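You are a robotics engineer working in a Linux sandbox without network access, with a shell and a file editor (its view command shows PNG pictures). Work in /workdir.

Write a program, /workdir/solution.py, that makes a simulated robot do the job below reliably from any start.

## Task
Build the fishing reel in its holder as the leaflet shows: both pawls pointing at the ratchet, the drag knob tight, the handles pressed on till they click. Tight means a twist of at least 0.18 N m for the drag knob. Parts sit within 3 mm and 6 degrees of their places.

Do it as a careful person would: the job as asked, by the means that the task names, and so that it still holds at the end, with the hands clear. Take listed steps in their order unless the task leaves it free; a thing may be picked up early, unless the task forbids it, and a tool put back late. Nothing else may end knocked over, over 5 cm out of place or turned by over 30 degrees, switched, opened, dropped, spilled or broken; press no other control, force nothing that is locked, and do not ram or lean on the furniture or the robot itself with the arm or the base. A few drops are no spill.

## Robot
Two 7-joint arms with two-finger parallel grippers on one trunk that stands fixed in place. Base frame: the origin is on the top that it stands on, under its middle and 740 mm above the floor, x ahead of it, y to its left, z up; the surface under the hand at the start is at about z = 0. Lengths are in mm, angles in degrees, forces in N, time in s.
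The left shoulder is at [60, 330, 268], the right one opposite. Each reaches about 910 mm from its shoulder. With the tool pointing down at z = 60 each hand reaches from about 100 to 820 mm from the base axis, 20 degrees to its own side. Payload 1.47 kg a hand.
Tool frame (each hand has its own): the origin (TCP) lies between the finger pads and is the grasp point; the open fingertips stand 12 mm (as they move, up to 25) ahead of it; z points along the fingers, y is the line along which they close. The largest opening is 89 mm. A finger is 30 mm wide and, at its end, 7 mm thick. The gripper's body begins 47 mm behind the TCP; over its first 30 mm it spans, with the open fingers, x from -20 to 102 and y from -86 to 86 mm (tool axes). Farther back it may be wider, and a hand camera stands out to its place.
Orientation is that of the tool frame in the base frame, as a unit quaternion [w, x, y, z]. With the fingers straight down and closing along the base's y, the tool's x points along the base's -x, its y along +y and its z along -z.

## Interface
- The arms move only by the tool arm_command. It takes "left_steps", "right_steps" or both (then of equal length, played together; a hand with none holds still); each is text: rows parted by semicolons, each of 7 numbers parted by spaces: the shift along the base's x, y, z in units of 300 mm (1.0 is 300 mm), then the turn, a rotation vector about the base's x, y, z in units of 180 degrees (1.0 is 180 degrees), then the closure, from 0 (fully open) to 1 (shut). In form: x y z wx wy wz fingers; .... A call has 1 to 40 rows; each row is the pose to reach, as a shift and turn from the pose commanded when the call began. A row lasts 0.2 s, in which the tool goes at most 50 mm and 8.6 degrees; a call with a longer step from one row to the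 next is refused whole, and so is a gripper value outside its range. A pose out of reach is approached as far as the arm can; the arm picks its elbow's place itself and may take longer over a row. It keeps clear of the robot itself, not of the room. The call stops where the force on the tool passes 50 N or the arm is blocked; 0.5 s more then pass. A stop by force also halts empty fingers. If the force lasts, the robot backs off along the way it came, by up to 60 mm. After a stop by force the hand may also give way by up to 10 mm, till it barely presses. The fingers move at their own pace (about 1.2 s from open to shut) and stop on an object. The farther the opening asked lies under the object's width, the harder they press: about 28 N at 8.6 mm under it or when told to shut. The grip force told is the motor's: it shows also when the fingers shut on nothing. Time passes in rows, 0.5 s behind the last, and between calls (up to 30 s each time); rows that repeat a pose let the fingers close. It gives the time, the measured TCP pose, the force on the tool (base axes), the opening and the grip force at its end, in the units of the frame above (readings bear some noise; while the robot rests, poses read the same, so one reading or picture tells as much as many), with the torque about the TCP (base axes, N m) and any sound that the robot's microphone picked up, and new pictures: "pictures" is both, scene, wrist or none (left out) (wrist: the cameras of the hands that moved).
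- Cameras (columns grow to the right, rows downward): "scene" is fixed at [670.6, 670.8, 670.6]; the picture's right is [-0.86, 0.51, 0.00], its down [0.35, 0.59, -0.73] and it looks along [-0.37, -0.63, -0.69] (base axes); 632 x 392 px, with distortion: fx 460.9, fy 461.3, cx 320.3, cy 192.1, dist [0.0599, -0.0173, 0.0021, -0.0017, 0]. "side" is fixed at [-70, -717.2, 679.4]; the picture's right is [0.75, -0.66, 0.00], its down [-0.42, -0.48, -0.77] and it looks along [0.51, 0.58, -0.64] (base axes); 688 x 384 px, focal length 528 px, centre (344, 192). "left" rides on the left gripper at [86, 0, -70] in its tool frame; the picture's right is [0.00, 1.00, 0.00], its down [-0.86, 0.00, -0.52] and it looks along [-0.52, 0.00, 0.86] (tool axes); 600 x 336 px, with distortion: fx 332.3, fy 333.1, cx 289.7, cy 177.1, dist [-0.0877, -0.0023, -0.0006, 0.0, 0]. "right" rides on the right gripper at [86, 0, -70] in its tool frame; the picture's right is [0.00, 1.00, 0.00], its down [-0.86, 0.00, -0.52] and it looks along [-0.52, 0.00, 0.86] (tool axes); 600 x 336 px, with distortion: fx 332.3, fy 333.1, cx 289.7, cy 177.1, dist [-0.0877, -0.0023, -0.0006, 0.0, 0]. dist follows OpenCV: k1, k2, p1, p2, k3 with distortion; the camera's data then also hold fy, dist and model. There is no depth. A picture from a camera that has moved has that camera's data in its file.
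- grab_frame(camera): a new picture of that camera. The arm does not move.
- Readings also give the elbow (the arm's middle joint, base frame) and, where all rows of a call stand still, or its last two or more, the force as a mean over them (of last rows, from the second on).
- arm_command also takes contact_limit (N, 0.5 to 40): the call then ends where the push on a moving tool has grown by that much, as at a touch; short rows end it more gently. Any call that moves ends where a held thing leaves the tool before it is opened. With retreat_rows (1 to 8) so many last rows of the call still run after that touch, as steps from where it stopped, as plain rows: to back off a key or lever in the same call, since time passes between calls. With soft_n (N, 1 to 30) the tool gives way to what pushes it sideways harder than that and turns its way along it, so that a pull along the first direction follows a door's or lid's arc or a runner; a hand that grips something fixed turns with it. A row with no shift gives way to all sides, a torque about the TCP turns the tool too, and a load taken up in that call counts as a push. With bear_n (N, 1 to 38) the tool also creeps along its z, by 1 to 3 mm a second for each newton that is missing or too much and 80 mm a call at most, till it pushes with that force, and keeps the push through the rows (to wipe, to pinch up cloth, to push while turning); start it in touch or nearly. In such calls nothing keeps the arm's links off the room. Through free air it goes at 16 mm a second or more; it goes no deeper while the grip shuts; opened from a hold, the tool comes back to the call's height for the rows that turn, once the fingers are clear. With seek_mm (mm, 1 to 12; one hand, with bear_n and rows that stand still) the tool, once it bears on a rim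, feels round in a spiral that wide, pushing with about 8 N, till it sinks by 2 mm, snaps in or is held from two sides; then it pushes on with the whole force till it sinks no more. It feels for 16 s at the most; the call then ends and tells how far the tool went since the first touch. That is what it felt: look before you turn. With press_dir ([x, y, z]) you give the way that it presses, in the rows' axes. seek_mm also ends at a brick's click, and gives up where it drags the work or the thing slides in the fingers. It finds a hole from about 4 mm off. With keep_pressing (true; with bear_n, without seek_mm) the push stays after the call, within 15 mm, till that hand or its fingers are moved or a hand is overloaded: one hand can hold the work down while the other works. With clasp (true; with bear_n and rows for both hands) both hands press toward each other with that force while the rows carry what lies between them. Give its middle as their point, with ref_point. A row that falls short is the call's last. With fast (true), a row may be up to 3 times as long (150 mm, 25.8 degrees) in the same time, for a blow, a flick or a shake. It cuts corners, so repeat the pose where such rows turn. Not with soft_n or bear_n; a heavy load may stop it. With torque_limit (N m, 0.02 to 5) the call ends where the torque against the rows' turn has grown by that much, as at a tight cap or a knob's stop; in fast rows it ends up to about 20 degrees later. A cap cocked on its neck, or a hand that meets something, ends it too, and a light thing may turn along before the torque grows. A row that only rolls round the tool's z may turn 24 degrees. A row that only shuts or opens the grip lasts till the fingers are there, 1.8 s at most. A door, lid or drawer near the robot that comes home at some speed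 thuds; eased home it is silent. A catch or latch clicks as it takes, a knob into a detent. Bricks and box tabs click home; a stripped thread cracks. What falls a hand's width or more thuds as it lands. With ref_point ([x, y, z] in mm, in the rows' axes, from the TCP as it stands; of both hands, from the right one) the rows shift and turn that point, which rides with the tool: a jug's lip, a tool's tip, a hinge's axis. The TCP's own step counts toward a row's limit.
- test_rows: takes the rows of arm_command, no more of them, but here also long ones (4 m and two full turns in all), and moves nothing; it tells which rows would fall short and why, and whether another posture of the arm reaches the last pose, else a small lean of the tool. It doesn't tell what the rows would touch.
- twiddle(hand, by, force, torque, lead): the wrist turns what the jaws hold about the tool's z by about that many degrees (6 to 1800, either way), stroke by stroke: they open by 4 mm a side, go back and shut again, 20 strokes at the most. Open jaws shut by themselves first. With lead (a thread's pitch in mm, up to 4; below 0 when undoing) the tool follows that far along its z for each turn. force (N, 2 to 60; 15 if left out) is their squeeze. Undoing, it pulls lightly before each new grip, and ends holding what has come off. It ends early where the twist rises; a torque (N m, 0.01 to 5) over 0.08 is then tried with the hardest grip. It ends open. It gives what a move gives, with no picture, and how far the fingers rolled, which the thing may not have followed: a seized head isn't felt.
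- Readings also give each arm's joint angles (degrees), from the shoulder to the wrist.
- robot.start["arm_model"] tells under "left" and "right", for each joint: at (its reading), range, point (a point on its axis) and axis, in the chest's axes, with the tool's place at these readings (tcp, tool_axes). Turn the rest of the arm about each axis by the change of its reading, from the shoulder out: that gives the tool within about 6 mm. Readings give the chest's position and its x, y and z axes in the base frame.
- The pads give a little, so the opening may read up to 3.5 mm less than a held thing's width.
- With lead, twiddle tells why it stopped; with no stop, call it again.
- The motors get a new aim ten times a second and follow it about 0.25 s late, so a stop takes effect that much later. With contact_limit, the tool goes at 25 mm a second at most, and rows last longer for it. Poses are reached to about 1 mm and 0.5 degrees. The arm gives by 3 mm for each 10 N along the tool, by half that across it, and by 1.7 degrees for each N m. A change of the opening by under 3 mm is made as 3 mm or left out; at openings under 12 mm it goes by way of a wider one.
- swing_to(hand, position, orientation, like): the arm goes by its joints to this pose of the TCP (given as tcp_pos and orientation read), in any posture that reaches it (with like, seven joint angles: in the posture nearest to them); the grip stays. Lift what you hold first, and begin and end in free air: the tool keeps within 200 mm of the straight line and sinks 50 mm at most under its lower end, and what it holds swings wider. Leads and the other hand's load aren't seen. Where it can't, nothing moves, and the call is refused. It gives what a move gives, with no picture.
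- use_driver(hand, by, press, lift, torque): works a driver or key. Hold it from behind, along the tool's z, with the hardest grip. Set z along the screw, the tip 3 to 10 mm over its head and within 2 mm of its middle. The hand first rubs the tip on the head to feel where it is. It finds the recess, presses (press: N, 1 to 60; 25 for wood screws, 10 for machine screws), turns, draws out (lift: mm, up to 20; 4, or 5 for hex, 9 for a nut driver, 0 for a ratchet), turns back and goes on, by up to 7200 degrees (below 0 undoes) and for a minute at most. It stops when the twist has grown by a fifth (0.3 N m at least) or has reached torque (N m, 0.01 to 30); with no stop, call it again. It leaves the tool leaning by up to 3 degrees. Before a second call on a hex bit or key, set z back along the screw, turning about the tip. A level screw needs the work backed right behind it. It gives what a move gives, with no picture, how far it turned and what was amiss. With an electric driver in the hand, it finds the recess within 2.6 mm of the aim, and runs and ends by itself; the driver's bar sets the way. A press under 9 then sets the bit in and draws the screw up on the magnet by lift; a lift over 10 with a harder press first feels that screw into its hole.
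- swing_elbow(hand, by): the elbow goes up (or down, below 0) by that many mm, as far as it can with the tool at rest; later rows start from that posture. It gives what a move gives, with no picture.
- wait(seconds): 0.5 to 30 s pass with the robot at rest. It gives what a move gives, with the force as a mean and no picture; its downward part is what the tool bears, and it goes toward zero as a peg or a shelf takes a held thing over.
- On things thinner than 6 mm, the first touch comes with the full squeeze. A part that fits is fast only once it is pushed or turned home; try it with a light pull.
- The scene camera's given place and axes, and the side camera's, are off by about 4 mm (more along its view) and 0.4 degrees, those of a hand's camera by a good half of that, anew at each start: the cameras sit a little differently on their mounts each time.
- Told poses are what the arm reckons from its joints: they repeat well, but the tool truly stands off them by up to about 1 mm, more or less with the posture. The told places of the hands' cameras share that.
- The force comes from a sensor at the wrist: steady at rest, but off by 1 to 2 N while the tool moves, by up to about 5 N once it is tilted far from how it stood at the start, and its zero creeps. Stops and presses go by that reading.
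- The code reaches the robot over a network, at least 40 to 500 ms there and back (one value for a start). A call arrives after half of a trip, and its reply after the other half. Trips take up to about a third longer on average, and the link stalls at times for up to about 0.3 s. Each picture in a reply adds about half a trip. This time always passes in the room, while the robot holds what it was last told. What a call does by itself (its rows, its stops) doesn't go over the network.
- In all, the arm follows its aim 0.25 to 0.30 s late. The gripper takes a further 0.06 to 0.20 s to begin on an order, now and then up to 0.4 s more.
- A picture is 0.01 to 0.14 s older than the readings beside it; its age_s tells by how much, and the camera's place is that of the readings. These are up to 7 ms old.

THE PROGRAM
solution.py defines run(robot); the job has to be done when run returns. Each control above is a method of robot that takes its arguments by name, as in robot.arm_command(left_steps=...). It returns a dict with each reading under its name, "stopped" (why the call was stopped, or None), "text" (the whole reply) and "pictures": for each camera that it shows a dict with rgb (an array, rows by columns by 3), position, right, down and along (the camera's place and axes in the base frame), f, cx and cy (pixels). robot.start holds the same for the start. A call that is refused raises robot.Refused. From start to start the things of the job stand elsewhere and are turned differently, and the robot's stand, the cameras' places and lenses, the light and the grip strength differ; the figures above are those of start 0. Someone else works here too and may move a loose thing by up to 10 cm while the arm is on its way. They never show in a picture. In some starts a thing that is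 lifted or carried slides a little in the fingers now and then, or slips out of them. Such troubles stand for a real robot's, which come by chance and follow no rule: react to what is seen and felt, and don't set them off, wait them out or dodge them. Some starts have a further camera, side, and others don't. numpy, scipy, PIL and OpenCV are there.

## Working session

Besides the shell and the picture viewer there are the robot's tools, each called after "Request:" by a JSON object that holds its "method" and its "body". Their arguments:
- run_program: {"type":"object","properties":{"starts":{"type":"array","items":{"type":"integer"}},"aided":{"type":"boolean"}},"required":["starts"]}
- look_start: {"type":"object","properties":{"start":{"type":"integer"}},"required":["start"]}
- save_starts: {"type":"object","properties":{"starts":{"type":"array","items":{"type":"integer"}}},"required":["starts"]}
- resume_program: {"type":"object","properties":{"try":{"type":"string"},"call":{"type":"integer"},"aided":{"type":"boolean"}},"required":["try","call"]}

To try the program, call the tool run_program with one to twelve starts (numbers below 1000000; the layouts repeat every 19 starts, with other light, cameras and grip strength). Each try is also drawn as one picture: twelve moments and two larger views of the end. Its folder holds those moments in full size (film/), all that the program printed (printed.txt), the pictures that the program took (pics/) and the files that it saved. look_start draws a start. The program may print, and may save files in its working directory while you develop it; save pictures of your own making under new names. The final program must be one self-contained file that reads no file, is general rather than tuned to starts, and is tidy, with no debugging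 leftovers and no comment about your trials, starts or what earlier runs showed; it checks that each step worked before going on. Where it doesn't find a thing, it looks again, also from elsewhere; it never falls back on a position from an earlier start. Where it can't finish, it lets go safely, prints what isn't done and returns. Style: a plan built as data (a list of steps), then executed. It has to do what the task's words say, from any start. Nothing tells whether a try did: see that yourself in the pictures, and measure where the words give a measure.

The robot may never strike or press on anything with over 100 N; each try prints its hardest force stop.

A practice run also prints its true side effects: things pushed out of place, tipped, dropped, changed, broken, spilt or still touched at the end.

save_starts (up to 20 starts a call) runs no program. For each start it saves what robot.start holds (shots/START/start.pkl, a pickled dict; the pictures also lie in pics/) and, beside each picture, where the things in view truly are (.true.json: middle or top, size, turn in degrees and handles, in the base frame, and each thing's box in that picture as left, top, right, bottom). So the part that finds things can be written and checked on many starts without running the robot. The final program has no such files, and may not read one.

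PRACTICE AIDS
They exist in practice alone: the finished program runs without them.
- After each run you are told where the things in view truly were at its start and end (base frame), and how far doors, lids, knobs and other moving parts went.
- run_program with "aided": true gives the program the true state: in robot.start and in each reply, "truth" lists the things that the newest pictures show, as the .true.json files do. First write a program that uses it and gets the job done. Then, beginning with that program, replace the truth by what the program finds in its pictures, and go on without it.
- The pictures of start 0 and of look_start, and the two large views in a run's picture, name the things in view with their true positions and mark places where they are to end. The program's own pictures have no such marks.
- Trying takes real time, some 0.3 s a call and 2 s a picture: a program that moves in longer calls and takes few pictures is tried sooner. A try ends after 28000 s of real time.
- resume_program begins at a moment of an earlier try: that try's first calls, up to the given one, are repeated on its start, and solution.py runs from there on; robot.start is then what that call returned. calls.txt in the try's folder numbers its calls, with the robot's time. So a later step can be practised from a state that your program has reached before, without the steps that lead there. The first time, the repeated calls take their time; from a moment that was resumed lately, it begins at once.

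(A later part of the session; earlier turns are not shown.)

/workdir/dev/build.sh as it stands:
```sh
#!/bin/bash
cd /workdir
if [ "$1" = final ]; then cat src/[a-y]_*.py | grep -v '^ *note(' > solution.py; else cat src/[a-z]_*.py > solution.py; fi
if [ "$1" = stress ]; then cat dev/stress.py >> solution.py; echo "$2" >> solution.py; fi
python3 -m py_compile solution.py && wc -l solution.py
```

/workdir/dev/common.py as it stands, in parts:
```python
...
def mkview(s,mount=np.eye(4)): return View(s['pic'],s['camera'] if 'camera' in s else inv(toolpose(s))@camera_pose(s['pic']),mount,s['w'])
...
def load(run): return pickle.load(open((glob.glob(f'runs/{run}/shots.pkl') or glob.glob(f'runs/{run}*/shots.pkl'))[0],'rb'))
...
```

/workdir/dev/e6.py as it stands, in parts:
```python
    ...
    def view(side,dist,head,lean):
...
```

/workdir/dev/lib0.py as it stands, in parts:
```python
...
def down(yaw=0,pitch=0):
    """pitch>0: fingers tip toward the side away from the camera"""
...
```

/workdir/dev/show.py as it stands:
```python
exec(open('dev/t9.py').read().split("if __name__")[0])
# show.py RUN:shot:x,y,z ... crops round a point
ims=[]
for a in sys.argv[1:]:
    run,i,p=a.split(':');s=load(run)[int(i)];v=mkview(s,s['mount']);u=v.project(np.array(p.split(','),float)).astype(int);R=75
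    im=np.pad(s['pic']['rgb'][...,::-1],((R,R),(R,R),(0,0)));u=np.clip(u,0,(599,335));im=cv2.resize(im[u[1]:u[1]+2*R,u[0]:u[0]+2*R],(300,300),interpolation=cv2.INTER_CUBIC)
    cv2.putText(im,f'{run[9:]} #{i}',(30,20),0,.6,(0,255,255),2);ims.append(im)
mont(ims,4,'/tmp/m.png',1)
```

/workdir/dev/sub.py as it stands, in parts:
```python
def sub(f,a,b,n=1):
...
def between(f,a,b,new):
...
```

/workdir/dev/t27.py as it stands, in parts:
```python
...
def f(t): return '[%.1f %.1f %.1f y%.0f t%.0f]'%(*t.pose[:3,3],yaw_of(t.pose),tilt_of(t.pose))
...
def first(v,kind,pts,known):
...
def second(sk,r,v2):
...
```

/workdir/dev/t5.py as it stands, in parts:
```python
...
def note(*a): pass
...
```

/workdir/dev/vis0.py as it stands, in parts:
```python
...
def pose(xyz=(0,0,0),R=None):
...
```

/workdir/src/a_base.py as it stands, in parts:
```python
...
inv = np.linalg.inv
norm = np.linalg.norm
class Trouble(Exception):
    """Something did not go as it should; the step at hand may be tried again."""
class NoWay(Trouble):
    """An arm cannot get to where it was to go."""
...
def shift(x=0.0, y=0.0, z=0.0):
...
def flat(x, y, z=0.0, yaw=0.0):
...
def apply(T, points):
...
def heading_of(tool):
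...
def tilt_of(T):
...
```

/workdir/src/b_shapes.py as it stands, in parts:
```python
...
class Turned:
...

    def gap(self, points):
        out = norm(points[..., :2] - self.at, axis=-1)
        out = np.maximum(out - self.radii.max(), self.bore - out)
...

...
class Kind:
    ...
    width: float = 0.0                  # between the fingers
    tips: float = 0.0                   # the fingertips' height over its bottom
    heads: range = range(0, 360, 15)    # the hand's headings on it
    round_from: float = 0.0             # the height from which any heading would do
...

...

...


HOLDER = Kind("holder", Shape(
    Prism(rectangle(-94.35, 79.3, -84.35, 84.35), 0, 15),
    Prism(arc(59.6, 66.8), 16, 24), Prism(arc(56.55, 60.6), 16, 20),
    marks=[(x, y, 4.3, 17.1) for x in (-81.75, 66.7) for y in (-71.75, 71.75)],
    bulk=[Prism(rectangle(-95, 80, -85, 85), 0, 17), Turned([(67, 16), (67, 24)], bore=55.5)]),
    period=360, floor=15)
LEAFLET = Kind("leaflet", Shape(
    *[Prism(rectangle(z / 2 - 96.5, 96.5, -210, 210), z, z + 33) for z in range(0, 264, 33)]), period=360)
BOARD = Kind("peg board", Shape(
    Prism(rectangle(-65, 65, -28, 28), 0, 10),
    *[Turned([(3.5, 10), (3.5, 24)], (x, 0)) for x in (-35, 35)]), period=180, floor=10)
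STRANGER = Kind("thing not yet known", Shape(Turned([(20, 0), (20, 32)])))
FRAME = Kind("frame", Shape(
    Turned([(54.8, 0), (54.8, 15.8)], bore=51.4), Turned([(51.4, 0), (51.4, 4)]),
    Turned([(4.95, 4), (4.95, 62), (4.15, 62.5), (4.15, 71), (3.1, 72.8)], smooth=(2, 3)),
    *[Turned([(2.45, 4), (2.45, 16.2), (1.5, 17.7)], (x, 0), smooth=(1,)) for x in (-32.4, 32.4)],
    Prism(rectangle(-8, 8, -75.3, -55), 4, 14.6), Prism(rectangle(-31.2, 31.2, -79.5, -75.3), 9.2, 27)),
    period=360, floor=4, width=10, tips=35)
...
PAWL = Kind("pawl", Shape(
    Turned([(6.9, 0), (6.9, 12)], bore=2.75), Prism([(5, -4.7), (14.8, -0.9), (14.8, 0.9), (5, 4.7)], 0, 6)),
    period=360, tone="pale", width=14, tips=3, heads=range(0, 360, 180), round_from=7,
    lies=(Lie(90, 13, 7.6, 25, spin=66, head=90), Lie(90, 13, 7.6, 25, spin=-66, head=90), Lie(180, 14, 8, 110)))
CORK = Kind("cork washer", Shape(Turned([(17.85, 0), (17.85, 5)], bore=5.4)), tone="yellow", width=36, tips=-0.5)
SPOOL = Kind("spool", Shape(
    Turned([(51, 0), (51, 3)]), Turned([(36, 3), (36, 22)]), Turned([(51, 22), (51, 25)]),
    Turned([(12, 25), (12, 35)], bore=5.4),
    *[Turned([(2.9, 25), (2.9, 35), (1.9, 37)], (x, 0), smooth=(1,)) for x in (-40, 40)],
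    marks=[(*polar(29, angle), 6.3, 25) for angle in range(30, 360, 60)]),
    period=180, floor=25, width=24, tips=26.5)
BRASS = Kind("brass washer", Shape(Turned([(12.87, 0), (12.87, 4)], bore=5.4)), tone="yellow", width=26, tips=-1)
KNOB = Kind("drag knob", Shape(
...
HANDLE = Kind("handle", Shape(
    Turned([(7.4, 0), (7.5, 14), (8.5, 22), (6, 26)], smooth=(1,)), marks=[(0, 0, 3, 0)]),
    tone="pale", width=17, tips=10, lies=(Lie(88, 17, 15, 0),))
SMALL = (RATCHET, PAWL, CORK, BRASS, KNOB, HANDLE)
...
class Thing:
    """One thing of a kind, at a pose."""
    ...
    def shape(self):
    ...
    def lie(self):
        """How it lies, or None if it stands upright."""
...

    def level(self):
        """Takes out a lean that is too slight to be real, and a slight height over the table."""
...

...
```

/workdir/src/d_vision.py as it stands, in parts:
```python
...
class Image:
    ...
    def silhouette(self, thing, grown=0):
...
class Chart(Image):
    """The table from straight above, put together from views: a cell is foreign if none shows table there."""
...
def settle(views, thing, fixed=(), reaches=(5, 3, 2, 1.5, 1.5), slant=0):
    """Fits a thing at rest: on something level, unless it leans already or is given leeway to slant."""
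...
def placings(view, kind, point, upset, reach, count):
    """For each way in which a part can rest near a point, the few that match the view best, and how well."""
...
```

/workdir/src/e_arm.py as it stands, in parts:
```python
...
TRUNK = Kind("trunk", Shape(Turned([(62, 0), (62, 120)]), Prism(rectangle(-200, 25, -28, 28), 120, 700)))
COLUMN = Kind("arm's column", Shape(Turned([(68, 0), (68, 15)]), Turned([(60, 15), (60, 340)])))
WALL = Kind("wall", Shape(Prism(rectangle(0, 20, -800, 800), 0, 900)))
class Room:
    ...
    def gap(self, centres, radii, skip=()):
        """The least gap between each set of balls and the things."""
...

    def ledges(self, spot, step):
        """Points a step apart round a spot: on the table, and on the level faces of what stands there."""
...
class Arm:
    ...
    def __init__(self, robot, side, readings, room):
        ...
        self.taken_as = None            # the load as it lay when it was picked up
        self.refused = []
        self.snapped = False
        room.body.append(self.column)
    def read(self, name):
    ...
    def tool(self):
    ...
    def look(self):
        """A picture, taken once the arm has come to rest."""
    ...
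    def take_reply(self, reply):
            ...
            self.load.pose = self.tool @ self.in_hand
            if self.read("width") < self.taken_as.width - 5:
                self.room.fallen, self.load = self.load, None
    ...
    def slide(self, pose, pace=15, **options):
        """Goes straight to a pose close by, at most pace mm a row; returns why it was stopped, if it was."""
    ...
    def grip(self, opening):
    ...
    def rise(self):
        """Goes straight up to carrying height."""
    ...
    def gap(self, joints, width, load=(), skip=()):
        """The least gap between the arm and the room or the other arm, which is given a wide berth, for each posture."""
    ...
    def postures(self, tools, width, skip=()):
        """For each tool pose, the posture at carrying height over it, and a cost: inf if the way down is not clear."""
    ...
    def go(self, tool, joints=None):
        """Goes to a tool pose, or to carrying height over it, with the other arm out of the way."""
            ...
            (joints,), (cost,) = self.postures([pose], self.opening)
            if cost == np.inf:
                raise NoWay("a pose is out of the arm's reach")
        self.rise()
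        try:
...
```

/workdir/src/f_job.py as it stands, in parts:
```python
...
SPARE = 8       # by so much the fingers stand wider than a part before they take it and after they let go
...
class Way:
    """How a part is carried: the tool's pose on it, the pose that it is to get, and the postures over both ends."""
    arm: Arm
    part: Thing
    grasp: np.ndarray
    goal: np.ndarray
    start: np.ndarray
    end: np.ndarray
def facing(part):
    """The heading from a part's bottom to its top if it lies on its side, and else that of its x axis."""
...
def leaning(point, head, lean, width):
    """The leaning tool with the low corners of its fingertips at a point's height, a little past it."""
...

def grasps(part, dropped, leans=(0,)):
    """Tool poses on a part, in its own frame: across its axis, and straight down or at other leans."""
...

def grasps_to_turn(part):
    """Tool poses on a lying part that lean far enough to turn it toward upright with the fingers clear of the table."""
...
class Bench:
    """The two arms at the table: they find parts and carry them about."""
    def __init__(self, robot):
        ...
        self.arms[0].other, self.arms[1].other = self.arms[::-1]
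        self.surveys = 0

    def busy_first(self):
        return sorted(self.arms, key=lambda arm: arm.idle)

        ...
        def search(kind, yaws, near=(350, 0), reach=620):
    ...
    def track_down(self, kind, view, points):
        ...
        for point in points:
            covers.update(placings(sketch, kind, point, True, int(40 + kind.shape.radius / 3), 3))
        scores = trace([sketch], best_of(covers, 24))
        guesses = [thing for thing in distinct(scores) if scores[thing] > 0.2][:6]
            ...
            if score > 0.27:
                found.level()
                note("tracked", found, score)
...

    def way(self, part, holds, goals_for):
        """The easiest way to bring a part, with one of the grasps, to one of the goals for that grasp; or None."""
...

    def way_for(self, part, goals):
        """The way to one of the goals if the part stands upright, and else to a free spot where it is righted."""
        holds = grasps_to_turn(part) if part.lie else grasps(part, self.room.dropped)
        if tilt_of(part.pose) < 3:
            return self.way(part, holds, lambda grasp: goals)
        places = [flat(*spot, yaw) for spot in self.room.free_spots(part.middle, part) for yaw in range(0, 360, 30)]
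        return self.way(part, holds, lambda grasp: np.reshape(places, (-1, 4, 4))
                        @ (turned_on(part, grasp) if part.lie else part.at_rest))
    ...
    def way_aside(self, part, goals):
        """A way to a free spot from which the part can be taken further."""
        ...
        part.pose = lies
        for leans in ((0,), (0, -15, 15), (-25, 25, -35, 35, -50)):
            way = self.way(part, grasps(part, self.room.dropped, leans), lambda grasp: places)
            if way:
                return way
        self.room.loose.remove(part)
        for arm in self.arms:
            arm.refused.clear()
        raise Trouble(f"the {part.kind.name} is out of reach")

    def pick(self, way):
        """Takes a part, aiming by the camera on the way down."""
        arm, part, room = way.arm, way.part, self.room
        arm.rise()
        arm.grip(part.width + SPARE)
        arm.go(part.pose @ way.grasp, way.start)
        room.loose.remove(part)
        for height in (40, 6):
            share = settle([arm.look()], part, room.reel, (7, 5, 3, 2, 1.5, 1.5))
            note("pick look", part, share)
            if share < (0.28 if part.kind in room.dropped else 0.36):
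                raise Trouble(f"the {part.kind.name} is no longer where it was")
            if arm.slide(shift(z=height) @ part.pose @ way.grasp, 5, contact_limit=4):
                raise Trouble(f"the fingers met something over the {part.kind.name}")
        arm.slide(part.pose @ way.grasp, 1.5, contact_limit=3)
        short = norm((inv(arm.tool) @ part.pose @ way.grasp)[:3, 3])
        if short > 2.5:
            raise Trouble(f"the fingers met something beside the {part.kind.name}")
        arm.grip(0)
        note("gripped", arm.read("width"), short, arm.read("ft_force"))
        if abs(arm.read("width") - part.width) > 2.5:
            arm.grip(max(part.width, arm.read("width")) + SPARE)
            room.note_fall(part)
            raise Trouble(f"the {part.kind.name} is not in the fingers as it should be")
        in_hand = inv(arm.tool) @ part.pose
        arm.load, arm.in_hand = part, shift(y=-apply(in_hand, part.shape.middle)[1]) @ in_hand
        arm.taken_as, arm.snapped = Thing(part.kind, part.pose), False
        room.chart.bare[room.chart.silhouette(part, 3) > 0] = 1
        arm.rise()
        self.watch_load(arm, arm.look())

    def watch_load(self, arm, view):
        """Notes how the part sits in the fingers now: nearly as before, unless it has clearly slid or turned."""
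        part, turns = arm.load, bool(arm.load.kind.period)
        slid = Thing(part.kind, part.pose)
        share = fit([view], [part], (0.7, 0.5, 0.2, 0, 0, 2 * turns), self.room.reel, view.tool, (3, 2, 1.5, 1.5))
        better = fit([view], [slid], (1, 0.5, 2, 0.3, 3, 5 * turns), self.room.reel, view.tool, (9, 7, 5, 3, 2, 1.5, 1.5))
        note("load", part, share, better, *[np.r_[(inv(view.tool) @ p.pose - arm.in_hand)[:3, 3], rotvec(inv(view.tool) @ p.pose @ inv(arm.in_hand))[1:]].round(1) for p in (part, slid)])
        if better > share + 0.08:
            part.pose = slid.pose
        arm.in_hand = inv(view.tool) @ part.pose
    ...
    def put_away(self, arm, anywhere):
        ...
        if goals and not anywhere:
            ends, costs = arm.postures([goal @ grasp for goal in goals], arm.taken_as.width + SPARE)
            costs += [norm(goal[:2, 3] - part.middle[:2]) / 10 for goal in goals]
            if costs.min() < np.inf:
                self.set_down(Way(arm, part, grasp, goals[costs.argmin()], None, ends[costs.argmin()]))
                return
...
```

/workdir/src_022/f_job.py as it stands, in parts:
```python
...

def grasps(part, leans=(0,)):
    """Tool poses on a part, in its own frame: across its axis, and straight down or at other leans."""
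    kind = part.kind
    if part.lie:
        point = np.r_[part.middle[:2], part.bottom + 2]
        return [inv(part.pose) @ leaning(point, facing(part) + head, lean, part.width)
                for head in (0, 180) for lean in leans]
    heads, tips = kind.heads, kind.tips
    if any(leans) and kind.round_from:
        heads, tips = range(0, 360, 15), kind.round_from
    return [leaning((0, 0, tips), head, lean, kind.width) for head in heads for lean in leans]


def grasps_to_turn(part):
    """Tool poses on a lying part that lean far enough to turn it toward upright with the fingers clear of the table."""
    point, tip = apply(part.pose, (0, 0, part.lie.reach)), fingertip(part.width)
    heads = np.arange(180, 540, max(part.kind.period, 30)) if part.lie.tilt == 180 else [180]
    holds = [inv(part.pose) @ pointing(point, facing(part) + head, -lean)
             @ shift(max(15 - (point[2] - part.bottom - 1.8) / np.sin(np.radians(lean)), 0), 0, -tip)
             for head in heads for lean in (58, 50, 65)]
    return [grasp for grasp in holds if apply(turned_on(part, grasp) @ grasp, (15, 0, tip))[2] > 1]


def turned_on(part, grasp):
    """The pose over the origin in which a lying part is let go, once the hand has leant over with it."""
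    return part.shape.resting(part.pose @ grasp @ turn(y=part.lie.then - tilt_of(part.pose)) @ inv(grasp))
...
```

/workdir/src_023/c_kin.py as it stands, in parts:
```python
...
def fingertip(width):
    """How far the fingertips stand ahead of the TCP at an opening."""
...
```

```bash
cd /workdir && cp -r src src_024 && cat > /tmp/e.py <<'E'
exec(open('/workdir/dev/sub.py').read())
# search reach by distance
sub('f_job.py','''            covers.update(placings(sketch, kind, point, True, int(40 + kind.shape.radius / 3), 3))
''','''            reach = (35 + kind.shape.radius / 3) * view.focal[0] / norm(point - view.eye)
            covers.update(placings(sketch, kind, point, True, min(int(reach), sketch.MARGIN), 3))
''')
# a refused posture does not bar a view for good
sub('e_arm.py','''            if cost == np.inf:
                raise NoWay("a pose is out of the arm's reach")''','''            if cost == np.inf:
                self.refused.clear()
                raise NoWay("a pose is out of the arm's reach")''')
# thin parts
sub('b_shapes.py','''    tips: float = 0.0                   # the fingertips' height over its bottom
''','''    tips: float = 0.7                   # the fingertips' height over its bottom
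    sink: float = 0.0                   # by so much they go on down from there, unless they touch something
''')
sub('b_shapes.py','width=36, tips=-0.5)','width=36, sink=1.6)')
sub('b_shapes.py','width=26, tips=-1)','width=26, sink=2)')
between('f_job.py','def grasps(part','def grasps_to_turn','''def grasps(part, leans=(0,)):
    """Tool poses on a part, in its own frame: across its axis, and straight down or at other leans."""
    kind = part.kind
    if part.lie:
        point = np.r_[part.middle[:2], part.bottom + 2]
        return [inv(part.pose) @ leaning(point, facing(part) + part.lie.head + head, lean, part.width)
                for head in (0, 180) for lean in leans]
    heads, tips = (range(0, 360, 15), kind.round_from) if any(leans) and kind.round_from else (kind.heads, kind.tips)
    return [leaning((0, 0, tips), head, lean, kind.width) for head in heads for lean in leans]


def makeshift_grasps(part):
    """For a small part in a tight place: sets of tool poses across any side of it, each with its width there."""
    for asides, leans in (((0, -4, 4), (0,)), ((-7, 7, -10, 10), (0,)), ((0, -5, 5), (-20, 20, -40, 40))):
        sets = []
        for head in range(0, 180, 15):
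            axes = flat(*part.middle[:2], max(part.middle[2] - 4, part.bottom + 0.7), head)
            across = apply(inv(axes) @ part.pose, part.shape.cloud)[:, 1]
            middle, width = (across.min() + across.max()) / 2, np.ptp(across)
            sets.append(([inv(part.pose) @ axes @ leaning((aside, middle, 0), back, lean, width)
                          for aside in asides for back in (0, 180) for lean in leans], width))
        yield from sorted(sets, key=lambda entry: entry[1])


''')
sub('f_job.py','''    grasp: np.ndarray
    goal''','''    grasp: np.ndarray
    width: float
    goal''')
sub('f_job.py','''"""How a part is carried: the tool's pose on it, the pose that it is to get, and the postures over both ends."""''',
 '''"""How a part is carried: the tool's pose on it, its width there, its goal, and the postures over both ends."""''')
between('f_job.py','    def way(self','    def way_for','''    def way(self, part, holds, width, goals_for):
        """The easiest way to bring a part, with one of the grasps, to one of the goals for that grasp; or None."""
        holds = [grasp for grasp in holds if self.promising(part.pose @ grasp, width)]
        options = []
        for arm in self.arms if holds else ():
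            starts, costs = arm.postures([part.pose @ grasp for grasp in holds], width + SPARE, [part])
            costs += norm(part.middle - arm.chain.shoulder) / 5
            pairs = []
            for rank, i in enumerate(np.argsort(costs)):
                if costs[i] < np.inf and (rank < 4 or len(pairs) < 200):
                    pairs += [(i, goal) for goal in goals_for(holds[i])]
            if pairs:
                ends, more = arm.postures([goal @ holds[i] for i, goal in pairs], width + SPARE, [part])
                options += [(costs[i] + cost + abs(end[6] - starts[i, 6]) / 20,
                             Way(arm, part, holds[i], width, goal, starts[i], end))
                            for (i, goal), end, cost in zip(pairs, ends, more) if cost < np.inf]
        return min(options, key=lambda option: option[0])[1] if options else None

    def promising(self, tool, width):
        """Whether the fingertips stay over the table in a grasp, and none like it has failed."""
        corners = [(x, y * (width / 2 + 11), fingertip(width)) for x in (-15, 15) for y in (-1, 1)]
        return apply(tool, corners)[:, 2].min() > -1 and not any(
            norm((tool - other)[:3, 3]) < 6 and abs(tool[:3, 1] @ other[:3, 1]) > 0.95 for other in self.missed)

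''')
sub('f_job.py','''grasps_to_turn(part) if part.lie else grasps(part, self.room.dropped)''','''grasps_to_turn(part) if part.lie else grasps(part)''')
sub('f_job.py','self.way(part, holds, lambda grasp: goals)','self.way(part, holds, part.width, lambda grasp: goals)')
sub('f_job.py','''self.way(part, holds, lambda grasp: np.reshape''','''self.way(part, holds, part.width, lambda grasp: np.reshape''')
sub('f_job.py','''        for leans in ((0,), (0, -15, 15), (-25, 25, -35, 35, -50)):
            way = self.way(part, grasps(part, self.room.dropped, leans), lambda grasp: places)
''','''        sets = [(grasps(part, leans), part.width) for leans in ((0,), (0, -15, 15), (-25, 25, -35, 35, -50))]
        for holds, width in [*sets, *(makeshift_grasps(part) if part.kind in SMALL else ())]:
            way = self.way(part, holds, width, lambda grasp: places)
''')
sub('f_job.py','''        self.room.loose.remove(part)
        for arm in self.arms:
            arm.refused.clear()
''','''        self.room.loose.remove(part)
        self.missed.clear()
        for arm in self.arms:
            arm.refused.clear()
''')
sub('f_job.py','''        self.surveys = 0

''','''        self.surveys = 0
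        self.missed = []        # the tool's poses in grasps that have failed

''')
between('f_job.py','    def pick(self','    def watch_load','''    def pick(self, way):
        """Takes a part, aiming by the camera on the way down."""
        arm, part, room = way.arm, way.part, self.room
        arm.rise()
        arm.grip(way.width + SPARE)
        arm.go(part.pose @ way.grasp, way.start)
        room.loose.remove(part)
        for height in (40, 6):
            share = settle([arm.look()], part, room.reel, (7, 5, 3, 2, 1.5, 1.5))
            note("pick look", part, share)
            if share < (0.28 if part.kind in room.dropped else 0.36):
                raise Trouble(f"the {part.kind.name} is no longer where it was")
            if arm.slide(shift(z=height) @ part.pose @ way.grasp, 5, contact_limit=4):
                raise self.miss(way, f"the fingers met something over the {part.kind.name}")
        arm.slide(part.pose @ way.grasp, 1.5, contact_limit=3)
        short = norm((inv(arm.tool) @ part.pose @ way.grasp)[:3, 3])
        if short > 2.5:
            raise self.miss(way, f"the fingers met something beside the {part.kind.name}")
        if part.kind.sink:
            arm.slide(part.pose @ way.grasp @ shift(z=part.kind.sink), 1, contact_limit=2.5)
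        arm.grip(0)
        width = arm.read("width")
        note("gripped", width, way.width, short, arm.read("ft_force"), arm.tool)
        if not min(way.width, part.width) - 2.5 < width < way.width + 2.5:
            arm.grip(max(way.width, width) + SPARE)
            raise self.miss(way, f"the {part.kind.name} is not in the fingers as it should be")
        in_hand = inv(arm.tool) @ part.pose
        if way.width == part.width:
            in_hand = shift(y=-apply(in_hand, part.shape.middle)[1]) @ in_hand
        arm.load, arm.in_hand = part, in_hand
        arm.taken_as, arm.snapped = Thing(part.kind, part.pose), False
        room.chart.bare[room.chart.silhouette(part, 3) > 0] = 1
        arm.rise()
        self.watch_load(arm, arm.look())

    def miss(self, way, reason):
        """Notes a failed grasp, which may have pushed the part; returns the trouble to raise."""
        self.missed.append(way.part.pose @ way.grasp)
        self.room.fallen = way.part
        return Trouble(reason)

''')
sub('f_job.py','''arm.taken_as.width + SPARE)
            costs''','''arm.read("width") + SPARE)
            costs''')
sub('f_job.py','Way(arm, part, grasp, goals[costs.argmin()]','Way(arm, part, grasp, arm.read("width"), goals[costs.argmin()]')
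E
python3 /tmp/e.py && dev/build.sh && grep -n "grasps(\|\.way(" dev/t5.py | head
```

```text
1888 solution.py
```

```bash
cd /workdir && cat > /tmp/e.py <<'E'
exec(open('/workdir/dev/sub.py').read())
sub('f_job.py','''        if way.width == part.width:
            in_hand = shift(y=-apply(in_hand, part.shape.middle)[1]) @ in_hand
        arm.load, arm.in_hand = part, in_hand
        arm.taken_as, arm.snapped = Thing(part.kind, part.pose), False
''','''        pushed = apply(inv(way.grasp) - in_hand, part.shape.middle)[1]
        arm.load, arm.in_hand = part, shift(y=pushed) @ in_hand
        arm.taken_as, arm.least_width, arm.snapped = Thing(part.kind, part.pose), least - 5, False
''')
sub('f_job.py','''        width = arm.read("width")
        note("gr''','''        width, least = arm.read("width"), min(way.width, part.width)
        note("gr''')
sub('f_job.py','if not min(way.width, part.width) - 2.5 < width','if not least - 2.5 < width')
sub('e_arm.py','self.taken_as.width - 5','self.least_width')
sub('e_arm.py','''        self.refused = []
''','''        self.least_width = 0.0          # an opening under this means that the load is gone
        self.refused = []
''')
E
python3 /tmp/e.py && dev/build.sh && cat > dev/t34.py <<'E'
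exec(open('dev/t27.py').read().rsplit("if __name__",1)[0])
# planner on recorded tight cases
import re
ALL={k.name:k for k in (TRUNK,COLUMN,WALL,STRANGER,LEAFLET,HOLDER,BOARD,FRAME,SPOOL,*SMALL)}
class R: start=pickle.load(open('shots/5/start.pkl','rb'))
for run,i,kind,near in [('024_start58',197,HANDLE,(335,-60,70)),('024_start59',70,PAWL,(362,21,26)),('024_start61',49,PAWL,(390,-86,25)),('024_start61',83,PAWL,(400,-81,25)),('024_start59',191,CORK,None)]:
    S=load(run);b=Bench(R);room=b.room
    room.chart=Chart([mkview(s,s['mount']) for s in S[:10]])
    s=S[i];reel=[r for r in s['reel']]
    room.reel=[Thing(ALL[n],p) for n,p in reel]
    rest=[Thing(ALL[n],p) for n,p in s['things'][3:] if not any(n==m and np.allclose(p,q) for m,q in reel)]
    room.furniture=[t for t in rest if t.kind in (LEAFLET,WALL)];room.loose=[t for t in rest if t.kind not in (LEAFLET,WALL,kind)]
    v=mkview(s,s['mount']);v2=mkview(S[i-1],S[i-1]['mount'])
    if near is None:
        l=[l for l in open(f'runs/{run}/log.txt') if 'tracked cork' in l and ' #19' in l][0];print(l.strip());near=np.array(re.search(r'\[(\S+) (\S+) (\S+)',l).groups(),float)
    sk,r=first(v,kind,[np.array(near,float)-(0,0,6)],room.reel);r=second(sk,r,v2);part=list(r)[0];part.level();room.loose.append(part)
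    goals=[room.reel[1].pose@flat(0,0,17,y) for y in range(0,360,15)];t0=time.time()
    for k in range(3):
        try:
            w=b.way_for(part,goals) or b.way_aside(part,goals);T=part.pose@w.grasp
            print(run,i,f(part),round(r[part],2),'->',w.arm.side,'width',round(w.width,1),'head',round(heading_of(T)),'tilt',round(180-tilt_of(T)),'mid in hand',apply(inv(w.grasp),part.shape.middle)-(0,0,fingertip(w.width)),'gap',w.arm.room.gap(apply(T,hand_balls(w.width+8)[:,:3])[None],hand_balls(w.width+8)[:,3],[part]),round(time.time()-t0));b.missed.append(T)
        except Trouble as e: print(run,i,f(part),e,round(time.time()-t0));break
E
python3 dev/t34.py
```

```text
1888 solution.py
024_start58 197 [328.3 -60.8 68.8 y28 t88] 0.47 -> right width 28.5 head 75 tilt 0 mid in hand [-4.    0.45 -4.  ] gap [3.13] 4
024_start58 197 [328.3 -60.8 68.8 y28 t88] 0.47 -> right width 28.5 head 75 tilt 0 mid in hand [ 4.    0.45 -4.  ] gap [1.32] 7
024_start58 197 [328.3 -60.8 68.8 y28 t88] 0.47 -> right width 25.8 head 90 tilt 0 mid in hand [-10.     0.57  -4.  ] gap [3.03] 11
024_start59 70 [361.2 21.5 17.6 y83 t80] the pawl is out of reach 4
024_start61 49 [390.3 -87.1 23.4 y17 t90] the pawl is out of reach 4
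024_start61 83 [401.6 -82.2 20.6 y8 t90] the pawl is out of reach 4
1582.7 #191 c817 tracked cork washer[442.36 235.24 7.98 y18.0 t26.7] 0.53
024_start59 191 [441.9 235.2 8.0 y4 t27] 0.57 -> left width 36 head -55 tilt 18 mid in hand [-9.06 -0.   -0.27] gap [8.48] 9
024_start59 191 [441.9 235.2 8.0 y4 t27] 0.57 -> right width 36 head 153 tilt 12 mid in hand [ 9.06  0.   -0.27] gap [4.94] 17
024_start59 191 [441.9 235.2 8.0 y4 t27] 0.57 -> left width 36 head -166 tilt 17 mid in hand [ 9.06 -0.   -0.27] gap [3.24] 26
```

```bash
cd /workdir && cat > /tmp/e.py <<'E'
exec(open('/workdir/dev/sub.py').read())
between('b_shapes.py','    def level(self)','    def gap(self, points):\n        return self.shape','''    def level(self, floor):
        """Takes out a lean that is too slight to be real, and a slight height over or under a floor."""
        if abs(self.lean) < 4:
            self.pose = shift(*self.middle - apply(self.at_rest, self.shape.middle)) @ self.at_rest
        if self.bottom < floor + 3:
            self.pose = shift(z=floor - self.bottom) @ self.pose

''')
sub('e_arm.py','''    def ledges(self''','''    def floor_under(self, point):
        """The height of the highest level face under a point."""
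        faces = [(thing, thing.pose[2, 3] + thing.kind.floor) for thing in self.things if thing.kind.floor]
        return max([z for thing, z in faces if z < point[2] + 5 and thing.gap(np.r_[point[:2], z - 1]) < 0], default=0)

    def ledges(self''')
sub('f_job.py','found.level()','found.level(self.room.floor_under(found.middle))')
E
python3 /tmp/e.py && dev/build.sh && sed -i 's/part.level()/part.level(room.floor_under(part.middle))/' dev/t34.py && python3 dev/t34.py
```

```text
1894 solution.py
024_start58 197 [328.3 -60.8 70.4 y28 t88] 0.47 -> right width 28.5 head 75 tilt 0 mid in hand [-4.    0.45 -4.  ] gap [3.2] 4
024_start58 197 [328.3 -60.8 70.4 y28 t88] 0.47 -> right width 28.5 head 75 tilt 0 mid in hand [ 4.    0.45 -4.  ] gap [1.32] 7
024_start58 197 [328.3 -60.8 70.4 y28 t88] 0.47 -> right width 25.8 head 90 tilt 0 mid in hand [-10.     0.57  -4.  ] gap [4.61] 11
024_start59 70 [361.2 21.5 26.8 y83 t80] 0.56 -> left width 13 head -100 tilt 35 mid in hand [ 9.69 -0.   -3.35] gap [0.29] 4
024_start59 70 [361.2 21.5 26.8 y83 t80] 0.56 -> right width 17.8 head 45 tilt 40 mid in hand [-10.8  -0.   -1.7] gap [0.47] 7
024_start59 70 [361.2 21.5 26.8 y83 t80] the pawl is out of reach 11
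024_start61 49 [390.3 -87.1 26.7 y17 t90] 0.56 -> right width 12.7 head 15 tilt 40 mid in hand [6.97 0.12 1.52] gap [0.17] 4
024_start61 49 [390.3 -87.1 26.7 y17 t90] 0.56 -> left width 12.7 head 15 tilt 40 mid in hand [-14.63   0.12  -4.91] gap [0.17] 8
024_start61 49 [390.3 -87.1 26.7 y17 t90] 0.56 -> right width 17.1 head 45 tilt 40 mid in hand [ 6.97 -0.    1.52] gap [0.27] 12
024_start61 83 [401.6 -82.2 26.6 y8 t90] 0.3 -> right width 13.5 head 15 tilt 40 mid in hand [ 6.97 -0.    1.52] gap [0.2] 4
024_start61 83 [401.6 -82.2 26.6 y8 t90] 0.3 -> left width 13.5 head 15 tilt 40 mid in hand [-14.63  -0.    -4.91] gap [0.2] 8
024_start61 83 [401.6 -82.2 26.6 y8 t90] 0.3 -> right width 17.9 head 45 tilt 40 mid in hand [ 6.97 -0.    1.52] gap [0.32] 12
1582.7 #191 c817 tracked cork washer[442.36 235.24 7.98 y18.0 t26.7] 0.53
024_start59 191 [441.9 235.2 8.0 y4 t27] 0.57 -> left width 36 head -55 tilt 18 mid in hand [-9.06 -0.   -0.27] gap [8.46] 8
024_start59 191 [441.9 235.2 8.0 y4 t27] 0.57 -> right width 36 head 153 tilt 12 mid in hand [ 9.06  0.   -0.27] gap [4.93] 16
024_start59 191 [441.9 235.2 8.0 y4 t27] 0.57 -> left width 36 head -166 tilt 17 mid in hand [ 9.06 -0.   -0.27] gap [3.24] 24
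```

```bash
cd /workdir && python3 dev/show.py 024_start58:197:330,-60,70 024_start59:70:362,21,26 024_start61:49:390,-86,25 024_start61:83:400,-81,25
```

```text
(no output)
```

View /tmp/m.png

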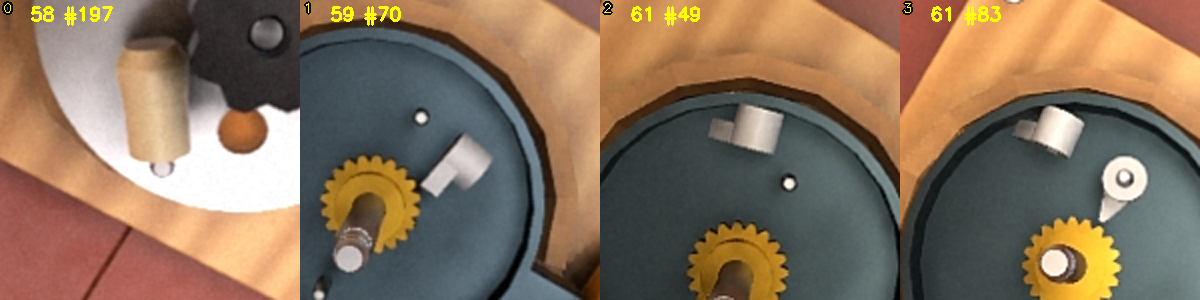

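```bash
cd /workdir && dev/build.sh && grep -c "practice only" solution.py
```

```text
1894 solution.py
0
```

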